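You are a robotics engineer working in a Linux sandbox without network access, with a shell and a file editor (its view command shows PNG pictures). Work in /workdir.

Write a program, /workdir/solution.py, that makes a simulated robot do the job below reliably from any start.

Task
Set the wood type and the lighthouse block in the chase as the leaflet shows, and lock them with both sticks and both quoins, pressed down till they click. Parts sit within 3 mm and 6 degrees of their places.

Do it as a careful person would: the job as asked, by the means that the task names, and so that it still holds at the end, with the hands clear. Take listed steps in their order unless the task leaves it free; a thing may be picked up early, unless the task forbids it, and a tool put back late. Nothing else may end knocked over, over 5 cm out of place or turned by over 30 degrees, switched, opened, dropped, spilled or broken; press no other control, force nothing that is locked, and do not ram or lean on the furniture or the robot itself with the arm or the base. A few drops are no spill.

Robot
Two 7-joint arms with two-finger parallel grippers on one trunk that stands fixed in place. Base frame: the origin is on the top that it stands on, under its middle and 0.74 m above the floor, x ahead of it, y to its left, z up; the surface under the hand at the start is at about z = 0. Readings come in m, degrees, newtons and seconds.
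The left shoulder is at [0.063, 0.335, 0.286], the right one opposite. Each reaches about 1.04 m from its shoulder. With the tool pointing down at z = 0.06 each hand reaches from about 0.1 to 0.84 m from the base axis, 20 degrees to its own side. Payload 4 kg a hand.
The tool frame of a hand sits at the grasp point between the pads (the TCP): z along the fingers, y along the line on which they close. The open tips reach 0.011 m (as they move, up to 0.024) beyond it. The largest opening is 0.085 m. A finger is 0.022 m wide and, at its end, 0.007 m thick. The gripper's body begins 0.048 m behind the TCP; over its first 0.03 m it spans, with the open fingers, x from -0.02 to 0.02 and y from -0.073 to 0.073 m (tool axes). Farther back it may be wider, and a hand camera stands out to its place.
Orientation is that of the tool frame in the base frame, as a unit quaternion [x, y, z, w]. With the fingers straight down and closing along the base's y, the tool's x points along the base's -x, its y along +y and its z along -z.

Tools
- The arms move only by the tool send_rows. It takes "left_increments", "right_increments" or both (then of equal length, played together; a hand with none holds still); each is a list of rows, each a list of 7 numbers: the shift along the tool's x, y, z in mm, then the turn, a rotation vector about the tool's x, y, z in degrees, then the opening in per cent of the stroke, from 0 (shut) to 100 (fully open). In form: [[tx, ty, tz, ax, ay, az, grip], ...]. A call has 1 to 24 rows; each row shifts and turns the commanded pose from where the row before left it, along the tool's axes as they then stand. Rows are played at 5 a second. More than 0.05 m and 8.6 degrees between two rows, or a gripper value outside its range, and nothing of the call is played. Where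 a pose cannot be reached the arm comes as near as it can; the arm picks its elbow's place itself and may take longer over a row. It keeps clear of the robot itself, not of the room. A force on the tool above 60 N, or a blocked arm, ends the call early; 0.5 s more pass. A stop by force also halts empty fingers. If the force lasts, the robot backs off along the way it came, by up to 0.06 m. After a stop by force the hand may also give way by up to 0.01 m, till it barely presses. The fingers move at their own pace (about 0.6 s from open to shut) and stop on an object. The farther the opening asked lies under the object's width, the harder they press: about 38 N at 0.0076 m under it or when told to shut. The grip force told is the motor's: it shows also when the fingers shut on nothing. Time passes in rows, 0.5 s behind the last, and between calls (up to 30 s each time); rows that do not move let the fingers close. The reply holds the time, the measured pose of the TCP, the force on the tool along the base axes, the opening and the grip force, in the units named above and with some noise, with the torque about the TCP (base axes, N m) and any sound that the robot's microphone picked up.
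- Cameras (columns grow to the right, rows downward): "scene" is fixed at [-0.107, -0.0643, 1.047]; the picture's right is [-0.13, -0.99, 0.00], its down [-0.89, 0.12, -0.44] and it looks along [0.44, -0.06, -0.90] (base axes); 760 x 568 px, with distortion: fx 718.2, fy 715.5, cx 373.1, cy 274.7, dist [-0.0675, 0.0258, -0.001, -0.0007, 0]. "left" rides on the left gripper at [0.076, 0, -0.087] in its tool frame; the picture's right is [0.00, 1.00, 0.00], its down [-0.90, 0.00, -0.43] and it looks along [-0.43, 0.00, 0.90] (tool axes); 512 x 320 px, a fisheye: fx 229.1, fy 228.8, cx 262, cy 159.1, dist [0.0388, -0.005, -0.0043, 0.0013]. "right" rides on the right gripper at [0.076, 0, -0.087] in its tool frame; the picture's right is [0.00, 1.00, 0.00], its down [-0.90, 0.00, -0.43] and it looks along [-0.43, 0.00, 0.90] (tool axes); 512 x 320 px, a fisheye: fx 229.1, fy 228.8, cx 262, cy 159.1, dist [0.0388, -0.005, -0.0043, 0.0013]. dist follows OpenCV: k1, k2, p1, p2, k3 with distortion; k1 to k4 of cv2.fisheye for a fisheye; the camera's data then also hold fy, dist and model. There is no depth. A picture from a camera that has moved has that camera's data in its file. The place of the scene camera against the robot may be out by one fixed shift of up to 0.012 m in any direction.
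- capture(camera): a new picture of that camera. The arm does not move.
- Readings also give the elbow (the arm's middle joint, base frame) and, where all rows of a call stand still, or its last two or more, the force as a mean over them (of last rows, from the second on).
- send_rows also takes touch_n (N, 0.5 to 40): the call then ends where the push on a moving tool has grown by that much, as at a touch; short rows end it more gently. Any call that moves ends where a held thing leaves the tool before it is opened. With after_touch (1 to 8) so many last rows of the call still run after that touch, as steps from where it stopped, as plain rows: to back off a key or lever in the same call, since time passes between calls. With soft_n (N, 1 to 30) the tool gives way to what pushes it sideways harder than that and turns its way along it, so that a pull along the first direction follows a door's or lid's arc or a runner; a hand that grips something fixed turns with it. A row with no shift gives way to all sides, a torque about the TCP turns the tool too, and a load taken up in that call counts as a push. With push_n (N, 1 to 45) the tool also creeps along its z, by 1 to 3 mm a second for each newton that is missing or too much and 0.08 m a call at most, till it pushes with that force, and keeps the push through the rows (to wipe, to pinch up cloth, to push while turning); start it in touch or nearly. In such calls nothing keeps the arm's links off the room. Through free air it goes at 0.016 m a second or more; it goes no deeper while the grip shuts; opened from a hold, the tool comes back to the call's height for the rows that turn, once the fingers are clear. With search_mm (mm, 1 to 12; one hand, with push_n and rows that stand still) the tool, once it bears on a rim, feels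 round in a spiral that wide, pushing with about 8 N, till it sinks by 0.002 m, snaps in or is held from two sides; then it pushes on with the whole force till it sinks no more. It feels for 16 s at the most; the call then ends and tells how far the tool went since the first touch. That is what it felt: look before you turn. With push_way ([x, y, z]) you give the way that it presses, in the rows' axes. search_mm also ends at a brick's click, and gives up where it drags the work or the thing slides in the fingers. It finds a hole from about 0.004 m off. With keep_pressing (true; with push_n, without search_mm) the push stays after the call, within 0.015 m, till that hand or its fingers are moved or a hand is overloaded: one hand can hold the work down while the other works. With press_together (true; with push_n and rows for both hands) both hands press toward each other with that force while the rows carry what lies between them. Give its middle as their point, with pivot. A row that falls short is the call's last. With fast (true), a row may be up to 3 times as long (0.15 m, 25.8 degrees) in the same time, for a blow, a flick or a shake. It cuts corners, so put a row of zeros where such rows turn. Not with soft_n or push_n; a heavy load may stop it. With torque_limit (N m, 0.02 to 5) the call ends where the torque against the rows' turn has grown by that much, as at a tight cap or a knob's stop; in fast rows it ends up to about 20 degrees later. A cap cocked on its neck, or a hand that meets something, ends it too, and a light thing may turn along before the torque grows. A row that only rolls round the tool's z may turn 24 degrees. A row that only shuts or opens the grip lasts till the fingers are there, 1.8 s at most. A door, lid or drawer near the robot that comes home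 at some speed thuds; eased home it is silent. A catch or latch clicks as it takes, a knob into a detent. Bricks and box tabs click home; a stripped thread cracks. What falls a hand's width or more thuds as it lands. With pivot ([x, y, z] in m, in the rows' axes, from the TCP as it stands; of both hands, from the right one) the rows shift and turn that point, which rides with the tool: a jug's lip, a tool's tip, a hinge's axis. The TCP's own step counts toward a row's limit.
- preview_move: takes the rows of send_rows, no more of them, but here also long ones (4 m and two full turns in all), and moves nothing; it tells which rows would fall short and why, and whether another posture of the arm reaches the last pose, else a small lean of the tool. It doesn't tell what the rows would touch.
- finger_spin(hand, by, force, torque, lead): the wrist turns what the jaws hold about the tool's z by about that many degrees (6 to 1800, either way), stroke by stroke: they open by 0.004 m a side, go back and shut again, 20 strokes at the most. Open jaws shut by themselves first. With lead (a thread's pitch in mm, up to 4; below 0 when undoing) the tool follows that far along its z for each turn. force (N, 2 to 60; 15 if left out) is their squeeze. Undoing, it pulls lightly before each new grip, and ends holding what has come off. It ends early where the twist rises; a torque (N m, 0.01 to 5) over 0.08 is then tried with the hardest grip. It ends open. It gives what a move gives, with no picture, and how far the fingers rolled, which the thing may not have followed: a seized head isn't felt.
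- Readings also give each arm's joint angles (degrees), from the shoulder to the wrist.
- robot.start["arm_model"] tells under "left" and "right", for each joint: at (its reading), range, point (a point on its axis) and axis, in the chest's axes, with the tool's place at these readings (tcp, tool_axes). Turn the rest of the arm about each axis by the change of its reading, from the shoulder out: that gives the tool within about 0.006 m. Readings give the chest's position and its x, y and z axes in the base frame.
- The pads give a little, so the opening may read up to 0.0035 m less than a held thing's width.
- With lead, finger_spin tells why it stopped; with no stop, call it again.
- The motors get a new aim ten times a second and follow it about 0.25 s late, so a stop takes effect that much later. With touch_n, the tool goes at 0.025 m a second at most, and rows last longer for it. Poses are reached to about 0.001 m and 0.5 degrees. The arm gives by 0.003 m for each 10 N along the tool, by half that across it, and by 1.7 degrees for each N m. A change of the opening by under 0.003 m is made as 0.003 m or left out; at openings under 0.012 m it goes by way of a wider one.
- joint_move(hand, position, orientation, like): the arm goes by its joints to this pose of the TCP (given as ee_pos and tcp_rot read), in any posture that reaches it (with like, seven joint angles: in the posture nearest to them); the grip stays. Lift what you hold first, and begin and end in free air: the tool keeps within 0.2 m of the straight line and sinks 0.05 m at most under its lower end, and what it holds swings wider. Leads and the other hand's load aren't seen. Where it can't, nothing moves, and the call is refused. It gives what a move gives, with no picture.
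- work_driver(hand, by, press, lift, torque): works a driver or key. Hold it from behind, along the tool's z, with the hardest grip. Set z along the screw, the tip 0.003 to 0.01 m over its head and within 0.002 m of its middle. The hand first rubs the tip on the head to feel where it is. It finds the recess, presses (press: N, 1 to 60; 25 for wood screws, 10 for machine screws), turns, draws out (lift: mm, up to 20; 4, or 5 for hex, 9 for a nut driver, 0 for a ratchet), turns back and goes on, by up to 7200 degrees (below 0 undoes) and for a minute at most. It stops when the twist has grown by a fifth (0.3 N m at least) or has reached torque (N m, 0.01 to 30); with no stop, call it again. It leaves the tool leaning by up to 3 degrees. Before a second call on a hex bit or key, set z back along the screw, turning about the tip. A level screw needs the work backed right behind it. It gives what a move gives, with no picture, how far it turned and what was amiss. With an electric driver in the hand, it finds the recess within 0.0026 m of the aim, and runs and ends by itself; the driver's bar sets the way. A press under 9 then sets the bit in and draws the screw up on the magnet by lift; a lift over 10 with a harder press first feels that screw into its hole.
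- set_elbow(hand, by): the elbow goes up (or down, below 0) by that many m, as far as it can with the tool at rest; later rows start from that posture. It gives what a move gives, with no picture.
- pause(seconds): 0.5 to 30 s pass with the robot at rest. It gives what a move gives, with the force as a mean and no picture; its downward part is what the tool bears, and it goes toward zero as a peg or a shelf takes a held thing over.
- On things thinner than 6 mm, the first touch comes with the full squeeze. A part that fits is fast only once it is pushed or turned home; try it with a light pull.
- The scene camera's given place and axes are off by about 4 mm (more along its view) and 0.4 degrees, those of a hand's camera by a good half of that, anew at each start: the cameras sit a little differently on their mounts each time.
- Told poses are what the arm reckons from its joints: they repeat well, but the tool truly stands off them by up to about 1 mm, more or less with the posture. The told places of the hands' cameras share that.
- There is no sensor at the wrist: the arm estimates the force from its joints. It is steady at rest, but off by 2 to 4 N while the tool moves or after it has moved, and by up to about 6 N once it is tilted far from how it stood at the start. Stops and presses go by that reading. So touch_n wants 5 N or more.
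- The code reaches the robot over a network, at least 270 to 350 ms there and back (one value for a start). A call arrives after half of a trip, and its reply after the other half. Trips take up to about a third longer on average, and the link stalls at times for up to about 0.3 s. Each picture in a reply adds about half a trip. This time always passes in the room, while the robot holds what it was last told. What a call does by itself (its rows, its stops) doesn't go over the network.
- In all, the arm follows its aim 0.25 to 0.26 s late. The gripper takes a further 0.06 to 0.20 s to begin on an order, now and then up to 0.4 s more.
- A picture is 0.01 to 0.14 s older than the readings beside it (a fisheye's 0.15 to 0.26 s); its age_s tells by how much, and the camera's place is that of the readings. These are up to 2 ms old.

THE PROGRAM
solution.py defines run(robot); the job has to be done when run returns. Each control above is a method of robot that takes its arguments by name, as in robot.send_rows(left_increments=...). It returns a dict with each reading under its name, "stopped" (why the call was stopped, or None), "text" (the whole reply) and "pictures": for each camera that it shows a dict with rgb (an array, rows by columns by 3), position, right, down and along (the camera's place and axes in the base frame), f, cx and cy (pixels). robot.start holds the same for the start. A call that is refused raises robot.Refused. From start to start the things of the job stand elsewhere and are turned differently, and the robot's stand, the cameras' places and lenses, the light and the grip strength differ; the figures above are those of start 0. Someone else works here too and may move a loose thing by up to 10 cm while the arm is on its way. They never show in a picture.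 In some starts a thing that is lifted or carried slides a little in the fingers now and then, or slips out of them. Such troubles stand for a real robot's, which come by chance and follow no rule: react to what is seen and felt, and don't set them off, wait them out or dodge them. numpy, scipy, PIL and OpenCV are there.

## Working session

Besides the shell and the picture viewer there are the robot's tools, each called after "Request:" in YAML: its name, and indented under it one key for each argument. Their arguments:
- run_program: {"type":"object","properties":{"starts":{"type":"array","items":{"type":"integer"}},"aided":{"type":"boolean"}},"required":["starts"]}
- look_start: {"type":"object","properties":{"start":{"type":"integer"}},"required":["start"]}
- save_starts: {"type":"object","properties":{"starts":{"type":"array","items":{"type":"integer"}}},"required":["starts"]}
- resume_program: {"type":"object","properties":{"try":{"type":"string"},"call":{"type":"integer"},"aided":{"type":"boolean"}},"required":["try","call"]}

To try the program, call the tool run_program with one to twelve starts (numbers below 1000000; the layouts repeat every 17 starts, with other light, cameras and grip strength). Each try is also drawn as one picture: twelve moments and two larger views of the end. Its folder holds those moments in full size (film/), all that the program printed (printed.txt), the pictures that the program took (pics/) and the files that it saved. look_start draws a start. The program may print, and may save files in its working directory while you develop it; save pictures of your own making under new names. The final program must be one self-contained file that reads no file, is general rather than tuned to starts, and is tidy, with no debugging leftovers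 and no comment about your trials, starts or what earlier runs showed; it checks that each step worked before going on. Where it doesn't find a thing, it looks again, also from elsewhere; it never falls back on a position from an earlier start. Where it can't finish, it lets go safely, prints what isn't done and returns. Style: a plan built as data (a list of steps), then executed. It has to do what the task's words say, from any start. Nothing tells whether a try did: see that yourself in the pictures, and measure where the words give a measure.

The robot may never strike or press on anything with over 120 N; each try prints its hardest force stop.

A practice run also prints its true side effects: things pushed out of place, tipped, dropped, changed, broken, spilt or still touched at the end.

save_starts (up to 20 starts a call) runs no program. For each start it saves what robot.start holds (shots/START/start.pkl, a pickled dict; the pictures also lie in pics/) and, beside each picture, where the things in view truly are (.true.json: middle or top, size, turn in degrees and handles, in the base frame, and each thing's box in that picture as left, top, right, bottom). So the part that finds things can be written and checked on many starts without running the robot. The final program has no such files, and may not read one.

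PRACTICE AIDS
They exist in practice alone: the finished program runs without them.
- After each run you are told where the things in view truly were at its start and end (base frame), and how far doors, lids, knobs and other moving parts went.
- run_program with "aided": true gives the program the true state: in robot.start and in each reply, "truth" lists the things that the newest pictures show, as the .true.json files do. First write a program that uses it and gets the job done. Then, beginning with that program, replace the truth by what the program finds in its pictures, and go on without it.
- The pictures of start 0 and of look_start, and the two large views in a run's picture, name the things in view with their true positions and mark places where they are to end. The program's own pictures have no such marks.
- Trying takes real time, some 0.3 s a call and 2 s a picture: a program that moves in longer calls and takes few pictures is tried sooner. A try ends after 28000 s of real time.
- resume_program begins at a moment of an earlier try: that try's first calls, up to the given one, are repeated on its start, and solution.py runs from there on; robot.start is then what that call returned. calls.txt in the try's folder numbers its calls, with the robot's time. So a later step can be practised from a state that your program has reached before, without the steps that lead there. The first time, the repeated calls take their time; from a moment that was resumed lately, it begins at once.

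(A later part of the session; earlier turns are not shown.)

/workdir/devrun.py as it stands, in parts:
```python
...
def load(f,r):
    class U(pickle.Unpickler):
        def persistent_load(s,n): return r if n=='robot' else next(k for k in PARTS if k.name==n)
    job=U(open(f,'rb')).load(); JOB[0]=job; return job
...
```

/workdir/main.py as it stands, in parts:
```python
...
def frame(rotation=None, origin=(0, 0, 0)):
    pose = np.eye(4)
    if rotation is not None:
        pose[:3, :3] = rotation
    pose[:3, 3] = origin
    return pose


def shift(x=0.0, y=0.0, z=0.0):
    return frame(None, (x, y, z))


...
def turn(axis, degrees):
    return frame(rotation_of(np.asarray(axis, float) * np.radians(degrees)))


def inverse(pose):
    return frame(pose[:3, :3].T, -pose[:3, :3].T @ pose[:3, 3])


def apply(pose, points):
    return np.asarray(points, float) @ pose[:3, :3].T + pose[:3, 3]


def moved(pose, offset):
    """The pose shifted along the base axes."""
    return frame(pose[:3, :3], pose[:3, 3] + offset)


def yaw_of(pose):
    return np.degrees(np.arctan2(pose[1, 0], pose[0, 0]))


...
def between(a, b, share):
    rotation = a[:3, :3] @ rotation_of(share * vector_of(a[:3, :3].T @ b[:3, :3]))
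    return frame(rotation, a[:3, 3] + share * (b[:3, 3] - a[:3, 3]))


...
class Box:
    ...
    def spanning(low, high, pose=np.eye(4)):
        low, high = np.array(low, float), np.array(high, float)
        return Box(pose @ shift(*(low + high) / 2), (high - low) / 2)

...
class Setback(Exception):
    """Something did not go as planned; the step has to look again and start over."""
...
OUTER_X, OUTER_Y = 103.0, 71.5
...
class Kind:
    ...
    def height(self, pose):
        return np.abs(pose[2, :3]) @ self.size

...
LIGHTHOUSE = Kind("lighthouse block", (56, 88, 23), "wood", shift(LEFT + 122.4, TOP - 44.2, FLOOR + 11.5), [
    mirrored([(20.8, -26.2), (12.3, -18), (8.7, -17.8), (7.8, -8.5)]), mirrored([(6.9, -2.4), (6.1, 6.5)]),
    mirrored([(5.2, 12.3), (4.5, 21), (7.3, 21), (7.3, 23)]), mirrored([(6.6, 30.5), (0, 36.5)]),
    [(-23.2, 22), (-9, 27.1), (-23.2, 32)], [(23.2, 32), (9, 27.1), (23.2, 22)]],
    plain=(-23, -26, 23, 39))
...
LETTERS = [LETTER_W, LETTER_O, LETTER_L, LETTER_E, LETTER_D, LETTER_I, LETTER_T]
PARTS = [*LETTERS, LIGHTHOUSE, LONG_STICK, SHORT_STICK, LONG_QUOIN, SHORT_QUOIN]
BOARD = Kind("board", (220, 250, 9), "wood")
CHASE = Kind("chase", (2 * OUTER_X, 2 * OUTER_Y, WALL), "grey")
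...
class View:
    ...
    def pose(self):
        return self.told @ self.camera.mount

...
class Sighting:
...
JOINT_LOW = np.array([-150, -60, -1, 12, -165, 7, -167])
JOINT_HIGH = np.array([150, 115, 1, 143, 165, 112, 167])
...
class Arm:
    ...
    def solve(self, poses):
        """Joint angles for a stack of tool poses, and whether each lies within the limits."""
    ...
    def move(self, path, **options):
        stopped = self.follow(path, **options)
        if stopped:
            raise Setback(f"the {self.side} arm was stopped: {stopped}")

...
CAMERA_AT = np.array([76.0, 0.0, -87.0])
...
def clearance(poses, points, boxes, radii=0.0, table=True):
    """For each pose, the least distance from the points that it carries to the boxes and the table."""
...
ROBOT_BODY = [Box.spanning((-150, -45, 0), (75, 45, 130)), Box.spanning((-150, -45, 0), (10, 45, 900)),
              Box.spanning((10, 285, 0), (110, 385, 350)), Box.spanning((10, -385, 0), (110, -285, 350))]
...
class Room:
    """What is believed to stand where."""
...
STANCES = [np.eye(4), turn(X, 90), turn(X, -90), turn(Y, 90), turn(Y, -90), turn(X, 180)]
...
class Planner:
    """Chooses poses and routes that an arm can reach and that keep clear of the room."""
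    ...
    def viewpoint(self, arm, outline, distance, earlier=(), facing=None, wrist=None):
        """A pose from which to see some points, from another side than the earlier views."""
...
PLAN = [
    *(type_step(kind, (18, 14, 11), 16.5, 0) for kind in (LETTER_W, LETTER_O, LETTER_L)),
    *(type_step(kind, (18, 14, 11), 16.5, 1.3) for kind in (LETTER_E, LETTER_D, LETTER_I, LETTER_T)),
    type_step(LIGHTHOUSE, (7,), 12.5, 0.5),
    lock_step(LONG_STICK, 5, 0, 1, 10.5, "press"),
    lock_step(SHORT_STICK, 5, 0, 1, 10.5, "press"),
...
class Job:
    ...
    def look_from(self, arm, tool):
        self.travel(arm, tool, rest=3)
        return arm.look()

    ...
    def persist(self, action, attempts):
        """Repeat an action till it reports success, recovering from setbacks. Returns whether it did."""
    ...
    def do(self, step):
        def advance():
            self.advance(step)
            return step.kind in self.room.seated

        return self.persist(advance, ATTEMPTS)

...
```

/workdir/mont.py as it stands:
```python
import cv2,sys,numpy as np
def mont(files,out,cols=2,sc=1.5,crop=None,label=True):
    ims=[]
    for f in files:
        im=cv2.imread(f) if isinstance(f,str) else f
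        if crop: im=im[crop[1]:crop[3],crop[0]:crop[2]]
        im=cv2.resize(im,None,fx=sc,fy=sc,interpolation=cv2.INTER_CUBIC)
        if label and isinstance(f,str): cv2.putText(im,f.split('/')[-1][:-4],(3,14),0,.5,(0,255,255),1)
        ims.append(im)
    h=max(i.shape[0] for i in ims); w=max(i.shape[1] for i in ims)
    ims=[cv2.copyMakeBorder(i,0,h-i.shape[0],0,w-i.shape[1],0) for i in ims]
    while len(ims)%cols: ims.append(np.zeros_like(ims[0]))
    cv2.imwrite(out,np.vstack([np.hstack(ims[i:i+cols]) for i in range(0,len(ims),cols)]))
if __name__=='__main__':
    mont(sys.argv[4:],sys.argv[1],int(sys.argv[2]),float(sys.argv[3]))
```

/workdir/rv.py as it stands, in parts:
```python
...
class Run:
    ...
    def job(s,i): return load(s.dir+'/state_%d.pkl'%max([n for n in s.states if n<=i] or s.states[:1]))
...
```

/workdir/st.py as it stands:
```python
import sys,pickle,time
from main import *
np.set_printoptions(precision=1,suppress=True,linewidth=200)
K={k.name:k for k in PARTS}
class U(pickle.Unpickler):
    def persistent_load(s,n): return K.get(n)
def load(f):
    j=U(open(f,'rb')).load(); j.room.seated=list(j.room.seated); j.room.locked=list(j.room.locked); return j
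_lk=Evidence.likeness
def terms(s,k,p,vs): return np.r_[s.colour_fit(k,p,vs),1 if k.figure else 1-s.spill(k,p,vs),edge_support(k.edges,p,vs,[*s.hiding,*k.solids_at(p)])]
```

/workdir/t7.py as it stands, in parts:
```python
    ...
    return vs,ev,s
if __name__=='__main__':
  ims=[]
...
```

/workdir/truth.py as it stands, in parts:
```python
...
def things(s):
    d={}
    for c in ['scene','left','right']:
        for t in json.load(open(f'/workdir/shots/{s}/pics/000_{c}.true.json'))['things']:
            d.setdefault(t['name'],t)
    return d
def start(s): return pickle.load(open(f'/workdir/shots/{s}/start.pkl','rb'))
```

```bash
cd /workdir && cat src/e_room.py src/f_plan.py
```

```text
# ---------------------------------------------------------------------------------------------
# The room
# ---------------------------------------------------------------------------------------------

CAMERA_AT = np.array([76.0, 0.0, -87.0])
CAMERA_AIM = np.array([-0.24, 0.0, 0.97])

# Spheres (x, y, z, radius) in the tool frame: linkage, housing, camera and wrist.
HAND_SPHERES = np.array(
    [(0, y, -66, 21) for y in (-54, -27, 0, 27, 54)]
    + [(0, 0, -105, 42), (0, 0, -145, 44), (0, 0, -195, 48), (0, 0, -250, 48), (0, 0, -310, 55)]
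    + [(82, 0, -100, 23), (66, 0, -130, 22), (55, -25, -165, 28), (55, 25, -165, 28)], float)


def finger_back(height):
    """Thickness of a finger at some height above its tip."""
    return np.interp(height, (6.0, 6.1, 38.0, 45.0), (7.0, 12.5, 12.5, 32.0))


def finger_points(opening):
    heights = np.array([0, 6, 6.1, 14, 22, 30, 38, 45.0])
    points = [(x, side * (opening / 2 + share * back), tip_reach(opening) - height)
              for side in (-1, 1) for height, back in zip(heights, finger_back(heights))
              for share in (0, 1) for x in (-11, -4, 4, 11)]
    return np.array(points)


def clearance(poses, points, boxes, radii=0.0, table=True):
    """For each pose, the least distance from the points that it carries to the boxes and the table."""
    poses = np.asarray(poses).reshape(-1, 4, 4)
    carried = points @ poses[:, :3, :3].transpose(0, 2, 1) + poses[:, None, :3, 3]
    least = (carried[..., 2] - radii).min(axis=1) if table else np.full(len(poses), 1e3)
    centre = carried.mean(axis=1)
    spread = np.linalg.norm(points - points.mean(axis=0), axis=1).max() + np.max(radii)
    for box in boxes:
        near = box.distance(centre) - spread < np.minimum(least, 30)
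        if near.any():
            least[near] = np.minimum(least[near], (box.distance(carried[near]) - radii).min(axis=1))
    return least


def hand_clearance(poses, boxes):
    return clearance(poses, HAND_SPHERES[:, :3], boxes, HAND_SPHERES[:, 3])


def looking_at(point, distance, yaw, pitch, aside=0.0):
    """The tool pose that has a point in the free middle of the hand camera's picture, or to one side of it."""
    pose = upright_tool(yaw, pitch)
    return moved(pose, point - apply(pose, CAMERA_AT + distance * unit(CAMERA_AIM + aside * Y)))


ROBOT_BODY = [Box.spanning((-150, -45, 0), (75, 45, 130)), Box.spanning((-150, -45, 0), (10, 45, 900)),
              Box.spanning((10, 285, 0), (110, 385, 350)), Box.spanning((10, -385, 0), (110, -285, 350))]
TABLE_LOW, TABLE_HIGH = np.array([50.0, -720.0]), np.array([620.0, 520.0])


class Clutter:
    """Shelves and cloths, as the cells of space that look blue or yellow from every side."""
    LOW, HIGH, CELL = np.array([60, -900, 7.5]), np.array([760, 700, 140]), 15.0

    def __init__(self):
        axes = (np.arange(a, b, self.CELL) for a, b in zip(self.LOW, self.HIGH))
        self.cells = np.stack(np.meshgrid(*axes, indexing="ij"), axis=-1)
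        self.seen, self.filled = np.zeros((2, *self.cells.shape[:3]))
        self.field = np.full(self.seen.shape, 1e3)

    def carve(self, views, hiding):
        for view in views:
            seen = view.sees(self.cells, hiding)
            self.seen += seen
            self.filled += seen * view.sample(view.colours["clutter"], view.project(self.cells))
        solid = ndimage.binary_opening(self.filled > 0.8 * self.seen + 0.3, np.ones((3, 3, 1)))
        if solid.any():
            self.field = self.CELL * (ndimage.distance_transform_edt(~solid) - ndimage.distance_transform_edt(solid))

    def distance(self, points):
        index = np.moveaxis((points - self.LOW) / self.CELL, -1, 0)
        inside = ndimage.map_coordinates(self.field, index.reshape(3, -1), order=1, mode="nearest")
        return inside.reshape(points.shape[:-1]) + np.maximum(points[..., 2] - self.HIGH[2], 0)


class Room:
    """What is believed to stand where."""

    def __init__(self):
        self.chase = None
        self.boards, self.easel = [], []
        self.clutter = Clutter()
        self.loose, self.seated, self.locked = {}, [], []

    def contents(self, without=None):
        """The parts that are set, as boxes in the chase's frame."""
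        return [solid for kind in self.seated if kind is not without for solid in kind.solids_at(kind.place)]

    def forme(self, pose=None, without=None):
        """The chase's walls and the parts in it."""
        return placed(self.chase if pose is None else pose, CHASE_WALLS + self.contents(without))

    def ground(self):
        return [*self.boards, Box.spanning((-OUTER_X, -OUTER_Y, -40), (OUTER_X, OUTER_Y, FLOOR), self.chase)]

    def screens(self, without=None):
        """What may hide a loose part from a camera."""
        return [*self.easel, *ROBOT_BODY, *self.forme(without=without)]

    def evidence(self, views, without=None, depth=3):
        return Evidence(views, self.screens(without), self.ground() + self.forme(without=without), depth)

    def spots_on_forme(self, near, radius):
        """Where to look for a part that has fallen on the type or on the rim."""
        grid = itertools.product(np.linspace(-85, 85, 6), np.linspace(-54, 54, 4), [38])
        return [(spot, ("wood", "brown", "red")) for spot in sorted(
            apply(self.chase, list(grid)), key=lambda spot: length(spot - near)) if length(spot - near) < radius]

    def obstacles(self, without=None):
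        return [*self.ground(), *self.screens(without), self.clutter,
                *(one.box for one in self.loose.values() if one.kind is not without)]

    def neighbours(self, sighting):
        """The loose parts that lie within a hand's reach of one, the nearest first."""
        outline = apply(sighting.pose, sighting.kind.edges.points)
        gaps = {kind: one.box.distance(outline).min() for kind, one in self.loose.items() if kind is not sighting.kind}
        return [kind for kind in sorted(gaps, key=gaps.get) if gaps[kind] < 45]

    def beside_chase(self, points):
        """How far points are, seen from above, outside the chase's rim."""
        return Box(self.chase, np.array([OUTER_X, OUTER_Y, 999])).distance(points)

    def in_chase(self, pose):
        return inverse(self.chase) @ pose


# ---------------------------------------------------------------------------------------------
# Planning of looks, grasps and routes
# ---------------------------------------------------------------------------------------------

WIDEST_GRIP = 66.0
HOVER = 55.0
FINGER_HALF_WIDTH = 11.0
DETOURS = [(0, 999), (25, 999), (60, 999), (110, 999), (60, 560), (110, 500), (170, 999), (170, 420), (240, 999)]
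STANCES = [np.eye(4), turn(X, 90), turn(X, -90), turn(Y, 90), turn(Y, -90), turn(X, 180)]


def turns_needed(kind, pose):
    """How many quarter turns between the fingers bring a part face up."""
    axis = np.abs(pose[2, :3]).argmax()
    if axis == 2:
        return 2 if kind.has_face and pose[2, 2] < 0 else 0
    return 1 if kind.size[1 - axis] <= WIDEST_GRIP else 2


@dataclass(eq=False)
class Grasp:
    """A hold on a part: the tool's pose in the part's frame, the openings on and round it,
    and the room that the fingers must have."""
    tool: np.ndarray
    width: float
    opening: float
    cost: float = 0.0
    margin: float = 1.5


def pad_area(kind, tool, width):
    """How much of a part's side lies between the pads."""
    pad = np.array([(x, 0, tip_reach(width) - up) for x in range(-10, 11, 2) for up in range(1, 30, 2)])
    return 4.0 * (kind.body.distance(apply(tool, pad)) < 0).sum()


def grasp_of(kind, across, down, pitch, aside, depth, spare=14.0):
    """The grasp that closes along an axis of the part, with its tips so far beyond the part's middle."""
    width = np.abs(across) @ kind.size
    square = frame(np.c_[np.cross(across, down), across, down])
    tool = square @ shift(aside) @ turn(Y, pitch) @ shift(z=depth - tip_reach(width))
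    return Grasp(tool, width, width + spare)


def free_grasps(kind, pose):
    """All firm grasps of a part as it lies, whatever it is wanted for."""
    found = []
    for axis, side in itertools.product(range(3), (-1, 1)):
        if kind.size[axis] <= WIDEST_GRIP and abs(pose[2, axis]) <= 0.72:
            upward = max(set(range(3)) - {axis}, key=lambda other: abs(pose[2, other]))
            found += grasps_from(kind, axis, side, upward, np.sign(pose[2, upward]))
    return found


@cache
def grasps_from(kind, axis, side, upward, sense):
    """The firm grasps that close along one axis of a part and come from one of its sides."""
    across, down, found = side * np.eye(3)[axis], -sense * np.eye(3)[upward], []
    reach, high = kind.half[3 - axis - upward], kind.half[upward]
    for pitch, aside, depth, spare in itertools.product(
            range(-60, 76, 15), reach * np.array([0, -0.35, 0.35, -0.7, 0.7]),
            (6, 3, 1.5, 0, -1.5, -3, -0.6 * high), (14, 7)):
        grasp = grasp_of(kind, across, down, pitch, aside, depth, spare)
        area = pad_area(kind, grasp.tool, grasp.width)
        grasp.cost = 400 / (area + 1) + abs(aside) / 10 + (spare < 10)
        hand = kind.box(inverse(grasp.tool)).distance(HAND_SPHERES[:, :3]) - HAND_SPHERES[:, 3]
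        if area >= 80 and hand.min() > 4:
            found.append(grasp)
    return found


@cache
def stances_for(kind, grasp):
    """The stances in which a part so held can be put on level ground, each with a cost."""
    found = []
    for stance in STANCES:
        tool = shift(z=kind.height(stance) / 2) @ stance @ grasp.tool
        if (abs(tool[2, 1]) < 0.2 and tool[2, 2] < -0.3 and hand_clearance(tool, [])[0] > 8
                and clearance(tool, finger_points(grasp.width), [])[0] > grasp.margin):
            found.append((10 * turns_needed(kind, stance) + 2 * (1 + tool[2, 2]) ** 2
                          + kind.height(stance) / 100, stance))
    return sorted(found, key=lambda option: option[0])


def backed(tools, distances):
    """For each tool pose, the poses so far back along its fingers."""
    return np.asarray(tools).reshape(-1, 1, 4, 4) @ np.array([shift(z=-distance) for distance in distances])


class Planner:
    """Chooses poses and routes that an arm can reach and that keep clear of the room."""

    def __init__(self, room, arms):
        self.room, self.arms = room, arms
        self.failures, self.rests = [], []

    def grudge(self, arm, tool):
        """Extra cost of a pose near those at which this arm has failed before, most of all if it is turned alike."""
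        gaps = [gap(tool, pose) for who, pose in self.failures if who is arm]
        return sum(3.0 if angle < 20 else 0.7 for distance, angle in gaps if distance < 70)

    def route(self, arm, goal):
        """Poses from where the arm is to a goal, as low and direct as the things in between allow, or None."""
        kind, grip = arm.held or (None, None)
        points = finger_points(arm.width if kind else arm.opening)
        if kind:
            points = np.r_[points, apply(grip, kind.edges.points[::3])]
        boxes, options = self.room.obstacles(kind), []
        for rise, radius in DETOURS:
            floor = min(arm.aim[2, 3], goal[2, 3]) + rise
            start, end = (moved(pose, (0, 0, max(0, floor - pose[2, 3]))) for pose in (arm.aim, goal))
            if rise:
                start, end = arm.drawn_in(start, radius), arm.drawn_in(end, radius)
            path = [start, *arm.swing(start, end), goal]
            if arm.reaches(path[1:]):
                dense = [between(a, b, share) for a, b in zip([arm.aim, *path], path) for share in (0, 0.33, 0.67, 1)]
                room_left = np.minimum(clearance(dense, points, boxes) - 8, hand_clearance(dense, boxes))
                margin = room_left.min() - min(12, room_left[0] - 1, room_left[-1] - 1)
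                if margin >= 0:
                    return path
                options.append((margin, path))
        margin, path = max(options, key=lambda option: option[0], default=(-99, None))
        return path if margin > -10 else None

    def viewpoint(self, arm, outline, distance, earlier=(), facing=None, wrist=None):
        """A pose from which to see some points, from another side than the earlier views."""
        point = outline.mean(axis=0)
        boxes, now = self.room.obstacles(), arm.solve(arm.aim)[0][0]
        asides, steepness = ((0,), 0.9) if facing is None else ((0, -0.7, 0.7), 0.72)
        tries = np.array(list(itertools.product((1, 1.35, 1.8), range(0, 360, 20), range(-15, 61, 15), asides)))
        tools = np.array([looking_at(point, distance * far, *turns) for far, *turns in tries])
        joints, within = arm.solve(tools)
        rays = unit(point - tools[:, :3, :3] @ CAMERA_AT - tools[:, :3, 3])
        costs = np.abs(joints - now).max(axis=1) / 150 + 3 * tries[:, 0] + 0.4 * np.abs(tries[:, 3])
        costs += 8 * np.maximum(0, steepness + rays[:, 2]) + np.maximum(0, 35 - joints[:, 3]) / 20
        costs += 5 * (1 - arm.shown(tools, outline))
        for view in earlier:
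            apart = np.degrees(np.arccos(np.clip(rays @ unit(point - view.pose[:3, 3]), -1, 1)))
            costs += np.maximum(0, 42 - apart) / 10
        if facing is not None:
            costs += 5 * np.maximum(rays @ facing, -0.68)
        if wrist is not None:
            costs += np.abs(joints[:, 6] - wrist) / 20
        order = [index for index in np.argsort(costs) if within[index] and joints[index, 1] > -15]
        free = (tool for tool in tools[order]
                if tool[0, 3] > 40 and self.grudge(arm, tool) < 3 and hand_clearance(tool, boxes)[0] > 10
                and clearance(tool, finger_points(STROKE), boxes)[0] > 20
                and not any(box.blocks(apply(tool, CAMERA_AT), point) for box in self.room.easel + ROBOT_BODY))
        for tool in itertools.islice(free, 25):
            if self.route(arm, tool):
                return tool
        raise Setback(f"the {arm.side} hand finds no place to look from")

    def fitting(self, arm, kind, poses, grasps, boxes):
        """For each pair of a part's pose and a grasp, its cost; infinite where the hand cannot go."""
        tools = np.array([pose @ grasp.tool for pose, grasp in zip(poses, grasps)])
        paths = backed(tools, (0, 12, 30, HOVER))
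        costs = np.where(arm.reaches_all(paths), 0.0, np.inf)
        hand = np.full(len(tools), 99.0)
        for openings in {(grasp.width, grasp.opening) for grasp in grasps}:
            chosen = np.isfinite(costs) & [(grasp.width, grasp.opening) == openings for grasp in grasps]
            if chosen.any():
                points = np.concatenate([finger_points(opening) for opening in openings])
                firm = [box for box in boxes if box is not self.room.clutter]
                fingers = clearance(paths[chosen], points, firm).reshape(-1, 4).min(axis=1)
                soft = clearance(tools[chosen], points, [self.room.clutter], table=False)
                hand[chosen] = hand_clearance(paths[chosen], boxes).reshape(-1, 4).min(axis=1)
                costs[chosen] = np.where(fingers > grasps[0].margin, 0.25 * np.maximum(0, 3 - fingers), np.inf)
                costs[chosen] += 0.15 * np.maximum(0, 10 - soft)
        costs += np.where(hand > 1, 0.1 * np.maximum(0, 15 - hand), np.inf)
        return costs + 2 * (1 + tools[:, 2, 2]) ** 2 + 1.2 * ramp(arm.leeway(tools), 14, 0)

    def direct(self, step, pose, most=6.0):
        """The arm and grasp with which a part can go from this pose straight into the chase."""
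        if turns_needed(step.kind, pose):
            return None
        boxes, options = self.room.obstacles(step.kind), []
        flips = [flip for flip in step.kind.symmetries if (pose @ flip)[2, 2] > 0]
        for arm, flip, grasp in itertools.product(self.arms, flips, step.grasps()):
            if self.can_set(arm, step, inverse(grasp.tool), 2.0):
                cost = self.fitting(arm, step.kind, [pose @ flip], [grasp], boxes)[0] + grasp.cost
                cost += self.grudge(arm, pose @ flip @ grasp.tool) + length(pose[:3, 3] - arm.shoulder) / 400
                cost += abs(arm.solve(pose @ flip @ grasp.tool)[0][0, 6]) / 300
                options.append((cost, arm, replace(grasp, tool=flip @ grasp.tool)))
        cost, arm, grasp = min(options, key=lambda option: option[0], default=(np.inf, None, None))
        return (arm, grasp) if cost < most else None

    def can_set(self, arm, step, grip, leeway=0.0):
        """Whether an arm that holds the part so can bring it to its place."""
        tools = [self.room.chase @ pose @ inverse(grip) for pose in step.entry()]
        tools.insert(0, moved(tools[0], (0, 0, 25)))
        return arm.reaches(tools) and arm.leeway(tools).min() >= leeway and self.hand_is_clear(tools)

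    def hand_is_clear(self, tools):
        return hand_clearance(tools, [*self.room.easel, *ROBOT_BODY]).min() > 3

    def free_spots(self, kind):
        """Level places with room to put a part down, as the points of the ground under them."""
        x, y = np.meshgrid(np.arange(170, 451, 20), np.arange(-520, 341, 20))
        spots = np.c_[x.ravel(), y.ravel(), np.zeros(x.size)]
        radius, free = length(kind.half[:2]), np.ones(x.size, bool)
        for board in self.room.boards:
            border = Box(board.pose, board.half + 200 * Z).distance(spots)
            spots[border < 0, 2] = board.top
            free &= np.abs(border) > radius + np.where(border < 0, 4, 22)
        nearest = np.min([box.distance(spots + 12 * Z) for box in self.room.obstacles(kind)
                          if not any(box is board for board in self.room.boards)], axis=0)
        free &= (nearest > radius + 25) & (self.room.beside_chase(spots) > radius + 25)
        return spots[free], nearest[free] - radius

    def resting_place(self, arm, step, grasp, stance, near):
        """Where a part so held can be put down in a stance, such that the work can go on from there."""
        kind = step.kind
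        spots, elbow_room = self.free_spots(kind)
        yaws = np.array([turn(Z, yaw) @ stance for yaw in range(0, 360, 20)])
        poses = np.repeat(yaws[None], len(spots), axis=0)
        poses[:, :, :3, 3] = (spots + kind.height(stance) / 2 * Z)[:, None]
        costs = (length(spots - near) + length(spots - self.room.chase[:3, 3])) / 400
        costs += np.maximum(0, 70 - elbow_room) / 40 + np.maximum(0, np.abs(spots[:, 0] - 320) - 50) / 60
        costs += sum(1.5 * (length(spots - one.centre) < 60) for one in self.rests if one.kind is kind)
        poses, costs = poses.reshape(-1, 4, 4), np.repeat(costs, len(yaws))
        joints, within = arm.solve(poses @ grasp.tool)
        costs += np.abs(joints[:, 4]) / 120 + np.abs(joints[:, 6]) / 200 + np.maximum(0, joints[:, 3] - 125) / 15
        costs += np.maximum(0, 25 - joints[:, 5]) / 20 + np.maximum(0, joints[:, 5] - 100) / 20
        order = [index for index in np.argsort(costs) if within[index]][:400]
        if not order:
            return None
        boxes = self.room.obstacles(kind)
        costs = costs[order] + self.fitting(arm, kind, poses[order], [grasp] * len(order), boxes)
        for index in np.argsort(costs)[:60]:
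            pose = poses[order[index]]
            if np.isfinite(costs[index]) and self.grudge(arm, pose @ grasp.tool) < 3 and (
                    self.can_turn(kind, pose) if turns_needed(kind, pose) else self.direct(step, pose, 4.5)):
                return pose
        return None

    def can_turn(self, kind, pose):
        """Whether a hand can take a part from this pose so as to turn it nearer to face up."""
        turns = turns_needed(kind, pose)
        grasps = [grasp for grasp in free_grasps(kind, pose) if grasp.opening > grasp.width + 10
                  and any(turns_needed(kind, stance) < turns for _, stance in stances_for(kind, grasp))]
        return bool(grasps) and any(
            self.fitting(arm, kind, [pose] * len(grasps), grasps, self.room.obstacles(kind)).min() < 1.5
            for arm in self.arms)

    def staging(self, step, pose):
        """The arm and grasp with which a part is best turned over or moved to a handier place."""
        kind, options, grasps = step.kind, [], free_grasps(step.kind, pose)
        for arm in self.arms:
            costs = self.fitting(arm, kind, [pose] * len(grasps), grasps, self.room.obstacles(kind))
            for cost, grasp in zip(costs + length(pose[:3, 3] - arm.shoulder) / 400, grasps):
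                if np.isfinite(cost):
                    cost += grasp.cost + self.grudge(arm, pose @ grasp.tool)
                    options += [(cost + more, arm, grasp, stance) for more, stance in stances_for(kind, grasp)]
        tried = set()
        for _, arm, grasp, stance in sorted(options, key=lambda option: option[0]):
            posture = (arm.side, *(stance @ grasp.tool)[2, :3].round(1), turns_needed(kind, stance))
            if posture not in tried:
                tried.add(posture)
                if self.resting_place(arm, step, grasp, stance, pose[:3, 3]) is not None:
                    return arm, grasp
        return None

    def hold(self, step, pose):
        """The arm and grasp with which to pick a part up, or None."""
        return self.direct(step, pose) or self.staging(step, pose)

    def fingertip_path(self, arm, base, opening, sides, tips):
        """An arm, by choice the given one, and its tool poses for fingertip places in a frame, or None."""
        paths = [[base @ shift(*tip) @ upright_tool(yaw) @ shift(z=-tip_reach(opening)) for tip in tips]
                 for yaw in (sides, sides + 180)]
        for hand in sorted(self.arms, key=lambda other: other is not arm):
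            now = hand.solve(hand.aim)[0][0, 6]
            for path in sorted(paths, key=lambda path: self.grudge(hand, path[0])
                               + abs(hand.solve(path[0])[0][0, 6] - now) / 400):
                if hand.reaches(path) and self.hand_is_clear(path):
                    return hand, path
        return None

    def nudging(self, arm, step, pose):
        """An arm and its path to push a hemmed-in part to where a hand can take it, or None."""
        kind, boxes = step.kind, self.room.obstacles(step.kind)
        foot = pose[2, 3] - kind.height(pose) / 2
        for distance, axis, side, height in itertools.product(
                (30, 60, 100), np.argsort(np.abs(pose[2, :3]))[:2], (1, -1), (3, 11)):
            way = side * unit(pose[:3, axis] * (1, 1, 0))
            base = shift(*pose[:2, 3], foot) @ turn(Z, np.degrees(np.arctan2(way[1], way[0])))
            back = (apply(pose, kind.corners) @ way).min() - pose[:3, 3] @ way - FINGER_HALF_WIDTH
            push = self.fingertip_path(arm, base, 0, 0, [
                (back - 4, 0, 60), (back - 4, 0, height), (back + distance, 0, height),
                (back + distance - 4, 0, height), (back + distance - 4, 0, 60)])
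            swept = [moved(pose, far * way + 2.5 * Z) for far in np.arange(10, distance + 1, 10)]
            if push and self.grudge(push[0], push[1][0]) < 3 and clearance(swept, kind.edges.points, boxes).min() > 0:
                dense = [between(a, b, share) for a, b in zip(push[1], push[1][1:]) for share in (0, 0.25, 0.5, 0.75)]
                if (clearance(dense, finger_points(0), boxes).min() > 1 and hand_clearance(dense, boxes).min() > 3
                        and self.hold(step, moved(pose, distance * way))):
                    return push
        return None
```

```bash
cd /workdir && cat rv.py truth.py t12.py | head -90; ls shots | head -40; python - <<'E'
import json,glob
for s in range(17):
    T={}
    for f in glob.glob(f'shots/{s}/*.true.json')+glob.glob(f'shots/{s}/pics/*.true.json'):
        d=json.load(open(f))
        for t in (d if isinstance(d,list) else d.get('things',d)): 
            if isinstance(t,dict): T[t.get('name')]=t
    if s==0: print(T.get('iron chase'))
    print(s,[(n.split()[0],[round(1000*v) for v in T[n]['middle'][:2]],T[n].get('turn_deg',T[n].get('turn'))) for n in ('iron chase','forme leaflet','type board','furniture board','blue t-shirt','yellow cloth') if n in T])
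E
```

```text
"""helpers to get at the views and states of a run"""
import sys,pickle,glob,re
from st import *
from dv import draw,TN
from mont import mont
class Run:
    def __init__(s,name):
        s.dir=sorted(glob.glob('/workdir/runs/%s'%name))[-1]; s.L=pickle.load(open(s.dir+'/log.pkl','rb')); s.B=s.L[0][1].get('base',0)
        s.states=sorted(int(f.split('_')[-1][:-4]) for f in glob.glob(s.dir+'/state_*.pkl'))
        s.cams={a.side:a.camera for a in s.job(10**6).arms}
    def job(s,i): return load(s.dir+'/state_%d.pkl'%max([n for n in s.states if n<=i] or s.states[:1]))
    def caps(s,a,b): return [i for i in range(a,min(b+1,len(s.L)+s.B)) if s.L[i-s.B][0]=='capture']
    def view(s,i):
        n,k,r=s.L[i-s.B]; h=k['camera']; v=View(r['pictures'][h],s.cams[h]); v.raw=r['pictures'][h]['rgb']; v.side=h; v.i=i
        v.hide_gripper(s.L[i-s.B-1][2][h+'_grip_width']*1000); v.tag=r['tag']; v.truth={q['name']:q for q in r.get('truth') or []}; return v
    def views(s,a,b): return [s.view(i) for i in s.caps(a,b)]
def true_poses(kind,q):
    """candidate poses that agree with a truth record (tilt 0/90/180 only)"""
    c=np.array(q['centre'])*1000; h=1000*np.diff(q['foot_top_z'])[0]; out=[]
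    for st in STANCES:
        if abs(kind.height(st)-h)<2 and abs(np.degrees(np.arccos(st[2,2]))-q['tilt'])<5:
            out+=[shift(*c)@turn(Z,q['yaw']+a)@st for a in ((0,) if q['tilt']<5 else range(0,360,15))]
    return out
def show(vs,kind,pose,r=50,cols=5,extra=()):
    mont([draw(v,[(kind.edges,pose,[Box(pose@b.pose,b.half) for b in kind.solids]),*extra],3,(pose[:3,3],r),True) for v in vs],'/workdir/v/a.png',cols,1)
import json,pickle
def things(s):
    d={}
    for c in ['scene','left','right']:
        for t in json.load(open(f'/workdir/shots/{s}/pics/000_{c}.true.json'))['things']:
            d.setdefault(t['name'],t)
    return d
def start(s): return pickle.load(open(f'/workdir/shots/{s}/start.pkl','rb'))
from rv import *
import time
R=Run('015_start12'); job=R.job(340); pl=job.planner; pl.rests=[]; k=SHORT_STICK; step=STEP_OF[k]
for a in job.arms: a.lens=View(R.L[0][2]['pictures'][a.side],a.camera)
vs=R.views(337,339); job.room.chase=vs[0].tag['chase']; q=vs[0].truth[TN[k]]; ev=job.room.evidence(vs)
s=max((ev.sight(k,p,LEVEL) for p in true_poses(k,q)),key=lambda s:s.score); job.room.loose[k]=s; print(s.score,s.centre)
t=time.time(); print(pl.hold(step,s.pose),time.time()-t); a,p=pl.nudging(job.active,step,s.pose); print(a.side,[x[:3,3] for x in p],time.time()-t)
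for kk in (LONG_STICK,LETTER_W,SHORT_QUOIN):
  t=time.time(); o=Sighting(kk,job.room.chase@kk.place).outline; v=pl.viewpoint(job.active,o,165); print(v[:3,3],job.active.shown(v[None],o),time.time()-t)
0
1
10
11
12
13
14
15
16
2
3
4
5
6
7
8
9
{'name': 'iron chase', 'centre': [0.345, -0.117, 0.01], 'size': [0.206, 0.143, 0.02], 'yaw': -105.0, 'tilt': 0, 'foot_top_z': [0.0, 0.02], 'box': [104, -76, 263, 56]}Traceback (most recent call last):
  File "<stdin>", line 9, in <module>
KeyError: 'middle'
```

```bash
cd /workdir && cat src/d_arm.py
```

```text
# ---------------------------------------------------------------------------------------------
# Arms
# ---------------------------------------------------------------------------------------------

STROKE = 85.0
STIFFNESS = 2.1  # newtons for each millimetre that a tool is held back from its aim
JOINT_LOW = np.array([-150, -60, -1, 12, -165, 7, -167])
JOINT_HIGH = np.array([150, 115, 1, 143, 165, 112, 167])


def tip_reach(opening):
    """How far the fingertips stand beyond the TCP; they swing on parallel links."""
    return np.sqrt(57.15 ** 2 - (opening / 2 - 5.5) ** 2) - 32.85


class Arm:
    """One arm, kept in the posture with its elbow straight up."""

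    def __init__(self, robot, side):
        self.robot, self.side = robot, side
        model = robot.start["arm_model"][side]
        points = np.array(model["point"]) * 1000
        chest = np.array(robot.start["chest position"]) * 1000
        self.shoulder = chest + (points[0, 0], points[0, 1], points[1, 2])
        self.upper = np.linalg.norm(points[3] - points[1])
        self.fore = np.linalg.norm(points[5] - points[3])
        self.hand = np.linalg.norm(np.array(model["tcp"]) * 1000 - points[5])
        self.sense = np.sign(model["axis"][0][2])
        self.opening = STROKE
        self.clicks = 0
        self.read(robot.start)
        self.aim = self.pose
        self.camera = Camera(self.pose, robot.start["pictures"][side])
        self.lens = View(robot.start["pictures"][side], self.camera)
        self.outward = np.sign(self.shoulder[1])
        self.park = shift(200, 590 * self.outward, 310) @ upright_tool(120 * self.outward)
        self.held = None

    def read(self, reply):
        side = self.side
        self.clicks += str(reply.get("heard")).count("snap")
        self.pose = frame(Rotation.from_quat(reply[side + "_tcp_rot"]).as_matrix(),
                          np.array(reply[side + "_ee_pos"]) * 1000)
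        self.joints = np.array(reply[side + "_joint angles"])
        self.force = np.array(reply[side + "_wrist_force"])
        self.width = reply[side + "_grip_width"] * 1000

    def solve(self, poses):
        """Joint angles for a stack of tool poses, and whether each lies within the limits."""
        poses = np.asarray(poses).reshape(-1, 4, 4)
        wrist = poses[:, :3, 3] - self.hand * poses[:, :3, 2] - self.shoulder
        reach = np.linalg.norm(wrist, axis=1)
        bend = (reach ** 2 - self.upper ** 2 - self.fore ** 2) / (2 * self.upper * self.fore)
        elbow = np.arccos(np.clip(bend, -1, 1))
        heading = np.arctan2(wrist[:, 1], wrist[:, 0])
        lift = np.arccos(wrist[:, 2] / reach) - np.arctan2(
            self.fore * np.sin(elbow), self.upper + self.fore * np.cos(elbow))
        forearm = Rotation.from_euler("ZY", np.c_[heading, lift + elbow]).as_matrix()
        rest = forearm.transpose(0, 2, 1) @ poses[:, :3, :3] * (-1, -1, 1)
        joints = np.degrees(np.c_[
            self.sense * heading, lift, 0 * lift, elbow,
            -self.sense * np.arctan2(rest[:, 1, 2], rest[:, 0, 2]),
            np.arccos(np.clip(rest[:, 2, 2], -1, 1)),
            -self.sense * np.arctan2(rest[:, 2, 1], -rest[:, 2, 0])])
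        return joints, ((joints >= JOINT_LOW) & (joints <= JOINT_HIGH)).all(axis=1)

    def leeway(self, poses):
        """For each tool pose, the degrees that are left to the joint nearest to its limit."""
        joints = np.delete(self.solve(poses)[0], 2, axis=1)
        return np.minimum(joints - np.delete(JOINT_LOW, 2), np.delete(JOINT_HIGH, 2) - joints).min(axis=1)

    def reaches_all(self, paths):
        """For paths of equal length, whether the arm can follow each without a joint wrapping round."""
        joints, within = self.solve(paths)
        steps = np.abs(np.diff(joints.reshape(*paths.shape[:2], 7), axis=1))
        return within.reshape(paths.shape[:2]).all(axis=1) & (steps < 100).all(axis=(1, 2))

    def reaches(self, poses):
        return self.reaches_all(np.array([poses]))[0]

    def forward(self, joints):
        return (frame(None, self.shoulder) @ turn(Z, self.sense * joints[0]) @ turn(Y, joints[1])
                @ shift(z=self.upper) @ turn(Y, joints[3]) @ shift(z=self.fore)
                @ turn(Z, -self.sense * joints[4]) @ turn(Y, joints[5])
                @ turn(Z, 180 - self.sense * joints[6]) @ shift(z=self.hand))

    def swing(self, start, goal):
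        """Poses from start to goal, even in the joints and never lower than the straight line."""
        (first, last), _ = self.solve([start, goal])
        count = max(2, int(np.abs(last - first).max() / 8) + 1)
        path = []
        for share in np.arange(1, count) / count:
            pose = self.forward(first + share * (last - first))
            pose[2, 3] = max(pose[2, 3], start[2, 3] + share * (goal[2, 3] - start[2, 3]))
            path.append(pose)
        return path + [goal]

    def drawn_in(self, pose, radius):
        """The pose moved level towards the shoulder, till the wrist is within a radius and within easy reach."""
        wrist = pose[:3, 3] - self.hand * pose[:3, 2] - self.shoulder
        radius = min(radius, np.sqrt(max(0, (0.98 * (self.upper + self.fore)) ** 2 - wrist[2] ** 2)))
        level = wrist * (1, 1, 0)
        return moved(pose, -unit(level) * max(0, length(level) - radius))

    def row(self, before, after):
        step = inverse(before) @ after
        values = [*step[:3, 3], *np.degrees(vector_of(step[:3, :3])), self.opening / STROKE * 100]
        return [float(value) for value in values]

    def call(self, control, **arguments):
        try:
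            return getattr(self.robot, control)(**arguments)
        except self.robot.Refused as refusal:
            raise Setback(f"the {self.side} arm refused: {refusal}") from refusal

    def send(self, rows, **options):
        """Play rows. Returns why the arm stopped early, if it did."""
        reply = self.call("send_rows", **{self.side + "_increments": rows}, **options)
        self.read(reply)
        return reply["stopped"]

    def stay(self, rows, **options):
        return self.send([self.row(self.aim, self.aim)] * rows, **options)

    def follow(self, path, step=45.0, angle=8.2, rest=0, **options):
        """Move through the poses in straight pieces, in rows of one length or of one for each piece.

        Returns why the arm stopped early, if it did. A rest in free air shows where it truly aims.
        """
        marks = [self.aim]
        for goal, stride in zip(path, np.broadcast_to(step, len(path))):
            start = marks[-1]
            distance, degrees = gap(start, goal)
            count = max(1, int(np.ceil(max(distance / stride, degrees / angle))))
            marks += [between(start, goal, (k + 1) / count) for k in range(count)]
        marks += marks[-1:] * rest
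        rows = [self.row(a, b) for a, b in zip(marks, marks[1:])]
        for first in range(0, len(rows), 24):
            stopped = self.send(rows[first:first + 24], **options)
            if stopped:
                line = [between(a, b, share) for a, b in zip(marks, marks[1:]) for share in np.arange(0, 1, 0.1)]
                nearest = min(line, key=lambda pose: sum(gap(pose, self.pose)))
                self.aim = nearest if "row's line" in stopped else self.pose
                return stopped
        distance, degrees = gap(self.pose, marks[-1])
        if distance > 15 or degrees > 5:
            self.aim = self.pose
            return "the arm fell short"
        self.aim = between(marks[-1], self.pose, 0 if not rest else 0.5 if distance < 2 else 1)
        return None

    def move(self, path, **options):
        stopped = self.follow(path, **options)
        if stopped:
            raise Setback(f"the {self.side} arm was stopped: {stopped}")

    def look(self):
        """A picture of the hand's camera; the arm has to be at rest."""
        picture = self.call("capture", camera=self.side)["pictures"][self.side]
        self.camera.refine_rig(self.pose, picture)
        view = View(picture, self.camera)
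        view.hide_gripper(self.width)
        return view

    def shown(self, tools, points):
        """For each tool pose, the share of the points that the camera would show from there."""
        self.lens.hide_gripper(self.opening)
        local = (points - tools[:, None, :3, 3]) @ tools[:, :3, :3]
        return self.lens.sees(apply(self.lens.tool, local)).mean(axis=1)

    def fingers(self, opening):
        self.opening = float(np.clip(opening, 0, STROKE))
        self.stay(1)

    def unfold(self, goal):
        """Go to a pose high in free air by the joints, taking up the elbow-up posture."""
        self.read(self.call("joint_move", hand=self.side, position=(goal[:3, 3] / 1000).tolist(),
                            orientation=Rotation.from_matrix(goal[:3, :3]).as_quat().tolist(),
                            like=self.solve(goal)[0][0].tolist()))
        self.aim = self.pose
```

```bash
cd /workdir && python - <<'E'
from truth import *
for s in range(17):
    T=things(s); st=start(s); m=st['arm_model']
    print(s,[(n.split()[0],[round(1000*v) for v in T[n]['centre'][:2]],T[n].get('yaw')) for n in ('iron chase','forme leaflet','type board','furniture board','blue t-shirt','yellow cloth') if n in T], st['chest position'])
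E
grep -h "FAULT\|set_free\|set_aside" runs/01[568]*/trace.txt | grep -v FAULT | head; for r in runs/01[68]*; do awk '/ do /{printf "%s:%d ", $3, n; n=0} / (pick|insert|put_down) SETBACK| pick (left|right)/{n++} END{print ""}' $r/trace.txt; done
```

```text
0 [('iron', [345, -117], -105.0), ('forme', [588, -147], -89.0), ('type', [322, 185], -85.0), ('furniture', [340, -400], -90.0)] [0.0, -0.0, 0.2858]
1 [('iron', [296, -147], 14.0), ('forme', [596, -212], -95.0), ('type', [317, 188], -85.0), ('furniture', [340, -400], -90.0)] [0.0, 0.0, 0.2858]
2 [('iron', [292, -65], -15.0), ('forme', [604, -22], -89.0), ('furniture', [340, -300], -90.0), ('yellow', [327, -625], None)] [-0.0, -0.0001, 0.2857]
3 [('iron', [291, -76], -173.0), ('forme', [595, 4], -93.0), ('type', [312, 268], -89.0), ('furniture', [340, -300], -90.0)] [0.0001, -0.0001, 0.2859]
4 [('iron', [258, -75], 150.0), ('forme', [540, -40], -94.0), ('type', [270, 230], -90.0), ('furniture', [271, -354], -93.0)] [0.0001, 0.0001, 0.2857]
5 [('iron', [245, -197], 12.0), ('forme', [532, -165], -90.0), ('furniture', [290, -450], -90.0), ('yellow', [277, -775], None)] [0.0, -0.0001, 0.2859]
6 [('iron', [283, -122], 33.0), ('forme', [613, -153], -85.0), ('type', [313, 201], -87.0), ('furniture', [340, -400], -90.0)] [0.0001, 0.0001, 0.2856]
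7 [('iron', [283, -186], -98.0), ('forme', [545, -176], -89.0), ('furniture', [290, -450], -90.0), ('yellow', [277, -775], None)] [0.0002, -0.0002, 0.2857]
8 [('iron', [249, -78], -39.0), ('forme', [548, -169], -88.0), ('type', [270, 230], -90.0), ('furniture', [287, -358], -92.0)] [0.0002, 0.0, 0.2858]
9 [('iron', [253, -95], -102.0), ('forme', [559, -104], -98.0), ('type', [270, 230], -90.0), ('furniture', [290, -350], -90.0)] [0.0, 0.0, 0.2858]
10 [('iron', [304, -136], 180.0), ('forme', [608, -102], -92.0), ('type', [311, 187], -89.0), ('furniture', [340, -400], -90.0)] [0.0, 0.0002, 0.2858]
11 [('iron', [300, -150], -90.0), ('forme', [604, -112], -91.0), ('type', [319, 156], -87.0), ('furniture', [340, -400], -90.0)] [-0.0, -0.0, 0.2859]
12 [('iron', [265, -110], -5.0), ('forme', [562, -36], -80.0), ('type', [270, 230], -90.0), ('furniture', [290, -350], -90.0)] [-0.0, -0.0, 0.2857]
13 [('iron', [258, -76], 172.0), ('forme', [553, -81], -94.0), ('type', [277, 231], -84.0), ('furniture', [264, -358], -95.0)] [-0.0001, 0.0, 0.2857]
14 [('iron', [234, -72], 65.0), ('forme', [560, -62], -97.0), ('furniture', [290, -350], -90.0)] [-0.0, -0.0002, 0.2859]
15 [('iron', [319, -189], -129.0), ('forme', [613, -180], -86.0), ('type', [325, 152], -83.0), ('furniture', [340, -450], -90.0)] [-0.0001, -0.0002, 0.2858]
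16 [('iron', [236, -74], -8.0), ('forme', [555, -101], -81.0), ('type', [275, 228], -87.0), ('furniture', [286, -355], -89.0)] [-0.0001, 0.0002, 0.2858]
W:1 O:1 L:1 E:3 D:1 I:1 T:1 lb:1 ls:5 ss:1 lq:6 sq:2 
W:3 O:1 L:1 E:1 D:1 I:1 T:1 lb:2 ls:1 ss:3 lq:2 sq:2 
W:1 O:1 L:2 E:2 D:1 I:1 T:1 lb:2 ls:1 ss:4 lq:2 sq:3 
W:2 O:1 L:1 E:1 D:1 I:1 T:1 lb:1 ls:1 ss:1 lq:2 sq:2 
W:1 O:1 L:1 E:1 D:2 I:1 T:1 lb:1 ls:2 ss:1 lq:2 sq:2 
W:1 O:1 L:1 E:1 D:1 I:1 T:1 lb:1 ls:1 ss:1 lq:2 sq:2 
W:1 O:1 L:1 E:2 D:1 I:1 T:1 lb:1 ls:2 ss:3 lq:2 sq:3 
W:1 O:1 L:1 E:1 D:1 I:1 T:1 lb:1 ls:1 ss:1 lq:2 sq:3 
W:1 O:2 L:1 E:1 D:1 I:1 T:1 lb:1 ls:1 ss:3 lq:4 sq:5 
W:1 O:1 L:1 E:1 D:1 I:1 T:3 lb:1 ls:1 ss:2 lq:2 sq:3 
W:1 O:1 L:1 E:2 D:1 I:1 T:1 lb:1 ls:3 ss:1 lq:2 sq:3 
W:1 O:6 L:1 E:3 D:1 I:1 T:1 lb:3 ls:1 ss:1 lq:2 sq:3 
W:2 O:1 L:1 E:1 D:1 I:2 T:4 lb:1 ls:2 ss:1 lq:6 sq:5 
W:3 O:1 L:1 E:2 D:4 I:3 T:1 lb:1 ls:1 ss:1 lq:4 sq:3 
W:1 O:2 L:3 E:3 D:1 I:1 T:3 lb:1 ls:1 ss:2 lq:6 sq:3 
W:1 O:1 L:1 E:4 D:1 I:4 T:1 lb:1 ls:1 ss:2 lq:7 sq:2 
W:1 O:3 L:4 E:1 D:1 I:1 T:1 lb:3 ls:2 ss:1 lq:3 sq:2 
W:3 O:1 L:1 E:1 D:1 I:1 T:1 lb:1 ls:2 ss:1 lq:2 sq:2 
```

```bash
cd /workdir && cat st.py && cat > syn.py <<'E'
"""planner-only dry runs on random layouts: perfect sight, ideal arms"""
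import sys,time,copy,io,contextlib,traceback
from rv import *
import main
R=Run('018_start60'); START=R.L[0][2]; REF=R.job(10**6)   # layout 9: stand shift (0,0)
class Fake:
    start=START
    class Refused(Exception): pass
class Shifted:
    def __init__(s,c,d): s.c,s.d=c,d
    def distance(s,p): return s.c.distance(p-s.d)
class A(Arm):
    def follow(s,path,step=45,angle=8.2,rest=0,**o):
        dense=[between(a,b,t) for a,b in zip([s.aim,*path],path) for t in (.5,1)]
        j,w=s.solve(dense); lim=((j>=JOINT_LOW-6)&(j<=JOINT_HIGH+6)).all(1)
        if not lim.all(): s.job.notes.append('limit %s %s'%(s.side,j[~lim][0].round()))
        s.aim=s.pose=path[-1]; s.joints=j[-1]
    def stay(s,rows,**o):
        s.width=s.job.width if s.opening==0 and s.job.width else s.opening
        if o.get('push_n'): s.clicks+=1; s.pose=moved(s.pose,(0,0,3))
    def look(s): return V(s.pose@frame(None,CAMERA_AT),s.pose)
class V:
    def __init__(s,p,t): s.pose,s.tool=p,t
class Ev:
    def sight(s,kind,pose,*a,**k): return Sighting(kind,pose,0.8)
class J(Job):
    def __init__(s,seed,wide):
        s.arms=[A(Fake,x) for x in('left','right')]; s.room=Room(); s.planner=Planner(s.room,s.arms); s.active=None; s.surveys=0; s.doubted=None; s.notes=[]; s.width=0; s.picks=0
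        for a in s.arms: a.job=s; a.aim=a.pose=a.park; a.joints=a.solve(a.aim)[0][0]
        r=np.random.default_rng(seed); U=r.uniform; room=s.room; room.evidence=lambda *a,**k:Ev()
        d=np.array([r.choice([0,50] if not wide else [-30,0,50,100]),r.choice([-100,-50,0,50] if not wide else [-150,-100,-50,0,50,100]),0.]); s.d=d
        room.clutter=Shifted(REF.room.clutter,d)
        e=REF.room.easel[0]; room.easel=[Box(shift(*(d+(559+U(-22,8),-104+U(-70,75),0)))@turn(Z,8+U(-9,11))@shift(-559,104,0)@e.pose,e.half)]
        while True:
            room.chase=shift(*(d+(U(230,298),U(-118,-65),0)))@turn(Z,U(-180,180))
            bs=[shift(*(d+(U(262,278),U(215,255),4.5)))@turn(Z,U(-90,-83)),shift(*(d+(U(264,292),U(-358,-350),4.5)))@turn(Z,U(-95,-88))]
            room.boards=[Box.spanning(-BOARD.half-40*Z,BOARD.half,b) for b in bs]
            if clearance(room.chase@shift(z=10),CHASE.edges.points,room.boards+room.easel,table=False)[0]>5: break
        for k in sorted(PARTS,key=lambda k:-k.size[0]*k.size[1]):
            b=bs[k not in LETTERS]
            for n in range(9999):
                st=np.eye(4)
                if k.taper: st=turn(X,r.choice([90,-90]))
                elif k is not LIGHTHOUSE and r.random()<0.2: st=STANCES[r.integers(1,5 if k in LETTERS else 3)]
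                p=b@shift(U(-150,150),U(-165,165),0)@turn(Z,U(-180,180))@st
                c=apply(inverse(b)@p,k.corners); on=(np.abs((inverse(b)@p)[:2,3])<BOARD.half[:2]-8).all()
                p[2,3]=k.height(p)/2+9*on
                if not on and (r.random()<0.8 or clearance(p,k.edges.points,room.boards,table=False)[0]<1): continue
                if clearance(p,k.edges.points,[Box(room.chase,np.array([OUTER_X,OUTER_Y,99])),*room.easel,*ROBOT_BODY,room.clutter,*(o.box for o in room.loose.values())],table=False)[0]>(6 if wide else 12): break
            room.loose[k]=Sighting(k,p,0.8)
    def feel(s,arm,goal,way,path=(),*a,**k): arm.move([*path,goal]); return 0.0
    def track_chase(s,*a): pass
    def review(s,*a): pass
    def survey(s): raise Setback('lost')
    def check_grip(s,arm,view): return None
    def pick(s,arm,si,g):
        s.width=g.width-1; s.picks+=1
        try: super().pick(arm,si,g)
        finally: s.width=0
    def set_free(s,step,si): s.notes.append('set_free '+step.kind.name); return super().set_free(step,si)
    def set_aside(s,arm): s.notes.append('set_aside '+arm.held[0].name); return super().set_aside(arm)
    def recover(s):
        a=s.active
        if a: a.follow([moved(a.aim,(0,0,np.clip(95-a.aim[2,3],10,60)))])
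def dry(seed,wide):
    j=J(seed,wide); out=io.StringIO(); t=time.time()
    with contextlib.redirect_stdout(out):
        try:
            for arm in j.arms[::-1]:
                views=[]
                for wrist,dist in ((-140,185),(-70,230),(0,185),(70,230),(140,185)): views.append(j.look_from(arm,j.planner.viewpoint(arm,j.room.chase[None,:3,3],dist,views[-1:],wrist=wrist)))
            for step in PLAN:
                if not j.do(step): break
            j.persist(j.withdraw,3)
        except Exception: print(traceback.format_exc(limit=-2))
    from collections import Counter
    c=Counter(out.getvalue().strip().splitlines()+[n if not n.startswith('limit') else n for n in j.notes])
    print(seed,'OK' if len(j.room.seated)==12 else 'FAIL at '+PLAN[len(j.room.seated)].kind.name,j.d[:2],j.room.chase[:2,3].round(),round(yaw_of(j.room.chase)),'picks',j.picks,'%.0fs'%(time.time()-t),[f'{k} x{v}' for k,v in c.most_common(4)],flush=True)
    return j
if __name__=='__main__':
    for seed in range(int(sys.argv[1]),int(sys.argv[2])): dry(seed,len(sys.argv)>3)
E
export OMP_NUM_THREADS=1 OPENBLAS_NUM_THREADS=1; timeout 300 python syn.py 0 4
```

```text
import sys,pickle,time
from main import *
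np.set_printoptions(precision=1,suppress=True,linewidth=200)
K={k.name:k for k in PARTS}
class U(pickle.Unpickler):
    def persistent_load(s,n): return K.get(n)
def load(f):
    j=U(open(f,'rb')).load(); j.room.seated=list(j.room.seated); j.room.locked=list(j.room.locked); return j
_lk=Evidence.likeness
def terms(s,k,p,vs): return np.r_[s.colour_fit(k,p,vs),1 if k.figure else 1-s.spill(k,p,vs),edge_support(k.edges,p,vs,[*s.hiding,*k.solids_at(p)])]
0 OK [50.  0.] [335. -70.] 38 picks 17 21s []
1 OK [0. 0.] [251. -96.] 118 picks 20 24s []
2 OK [ 50. -50.] [ 321. -129.] -112 picks 18 17s []
3 OK [  50. -100.] [ 286. -195.] -8 picks 17 11s []
```

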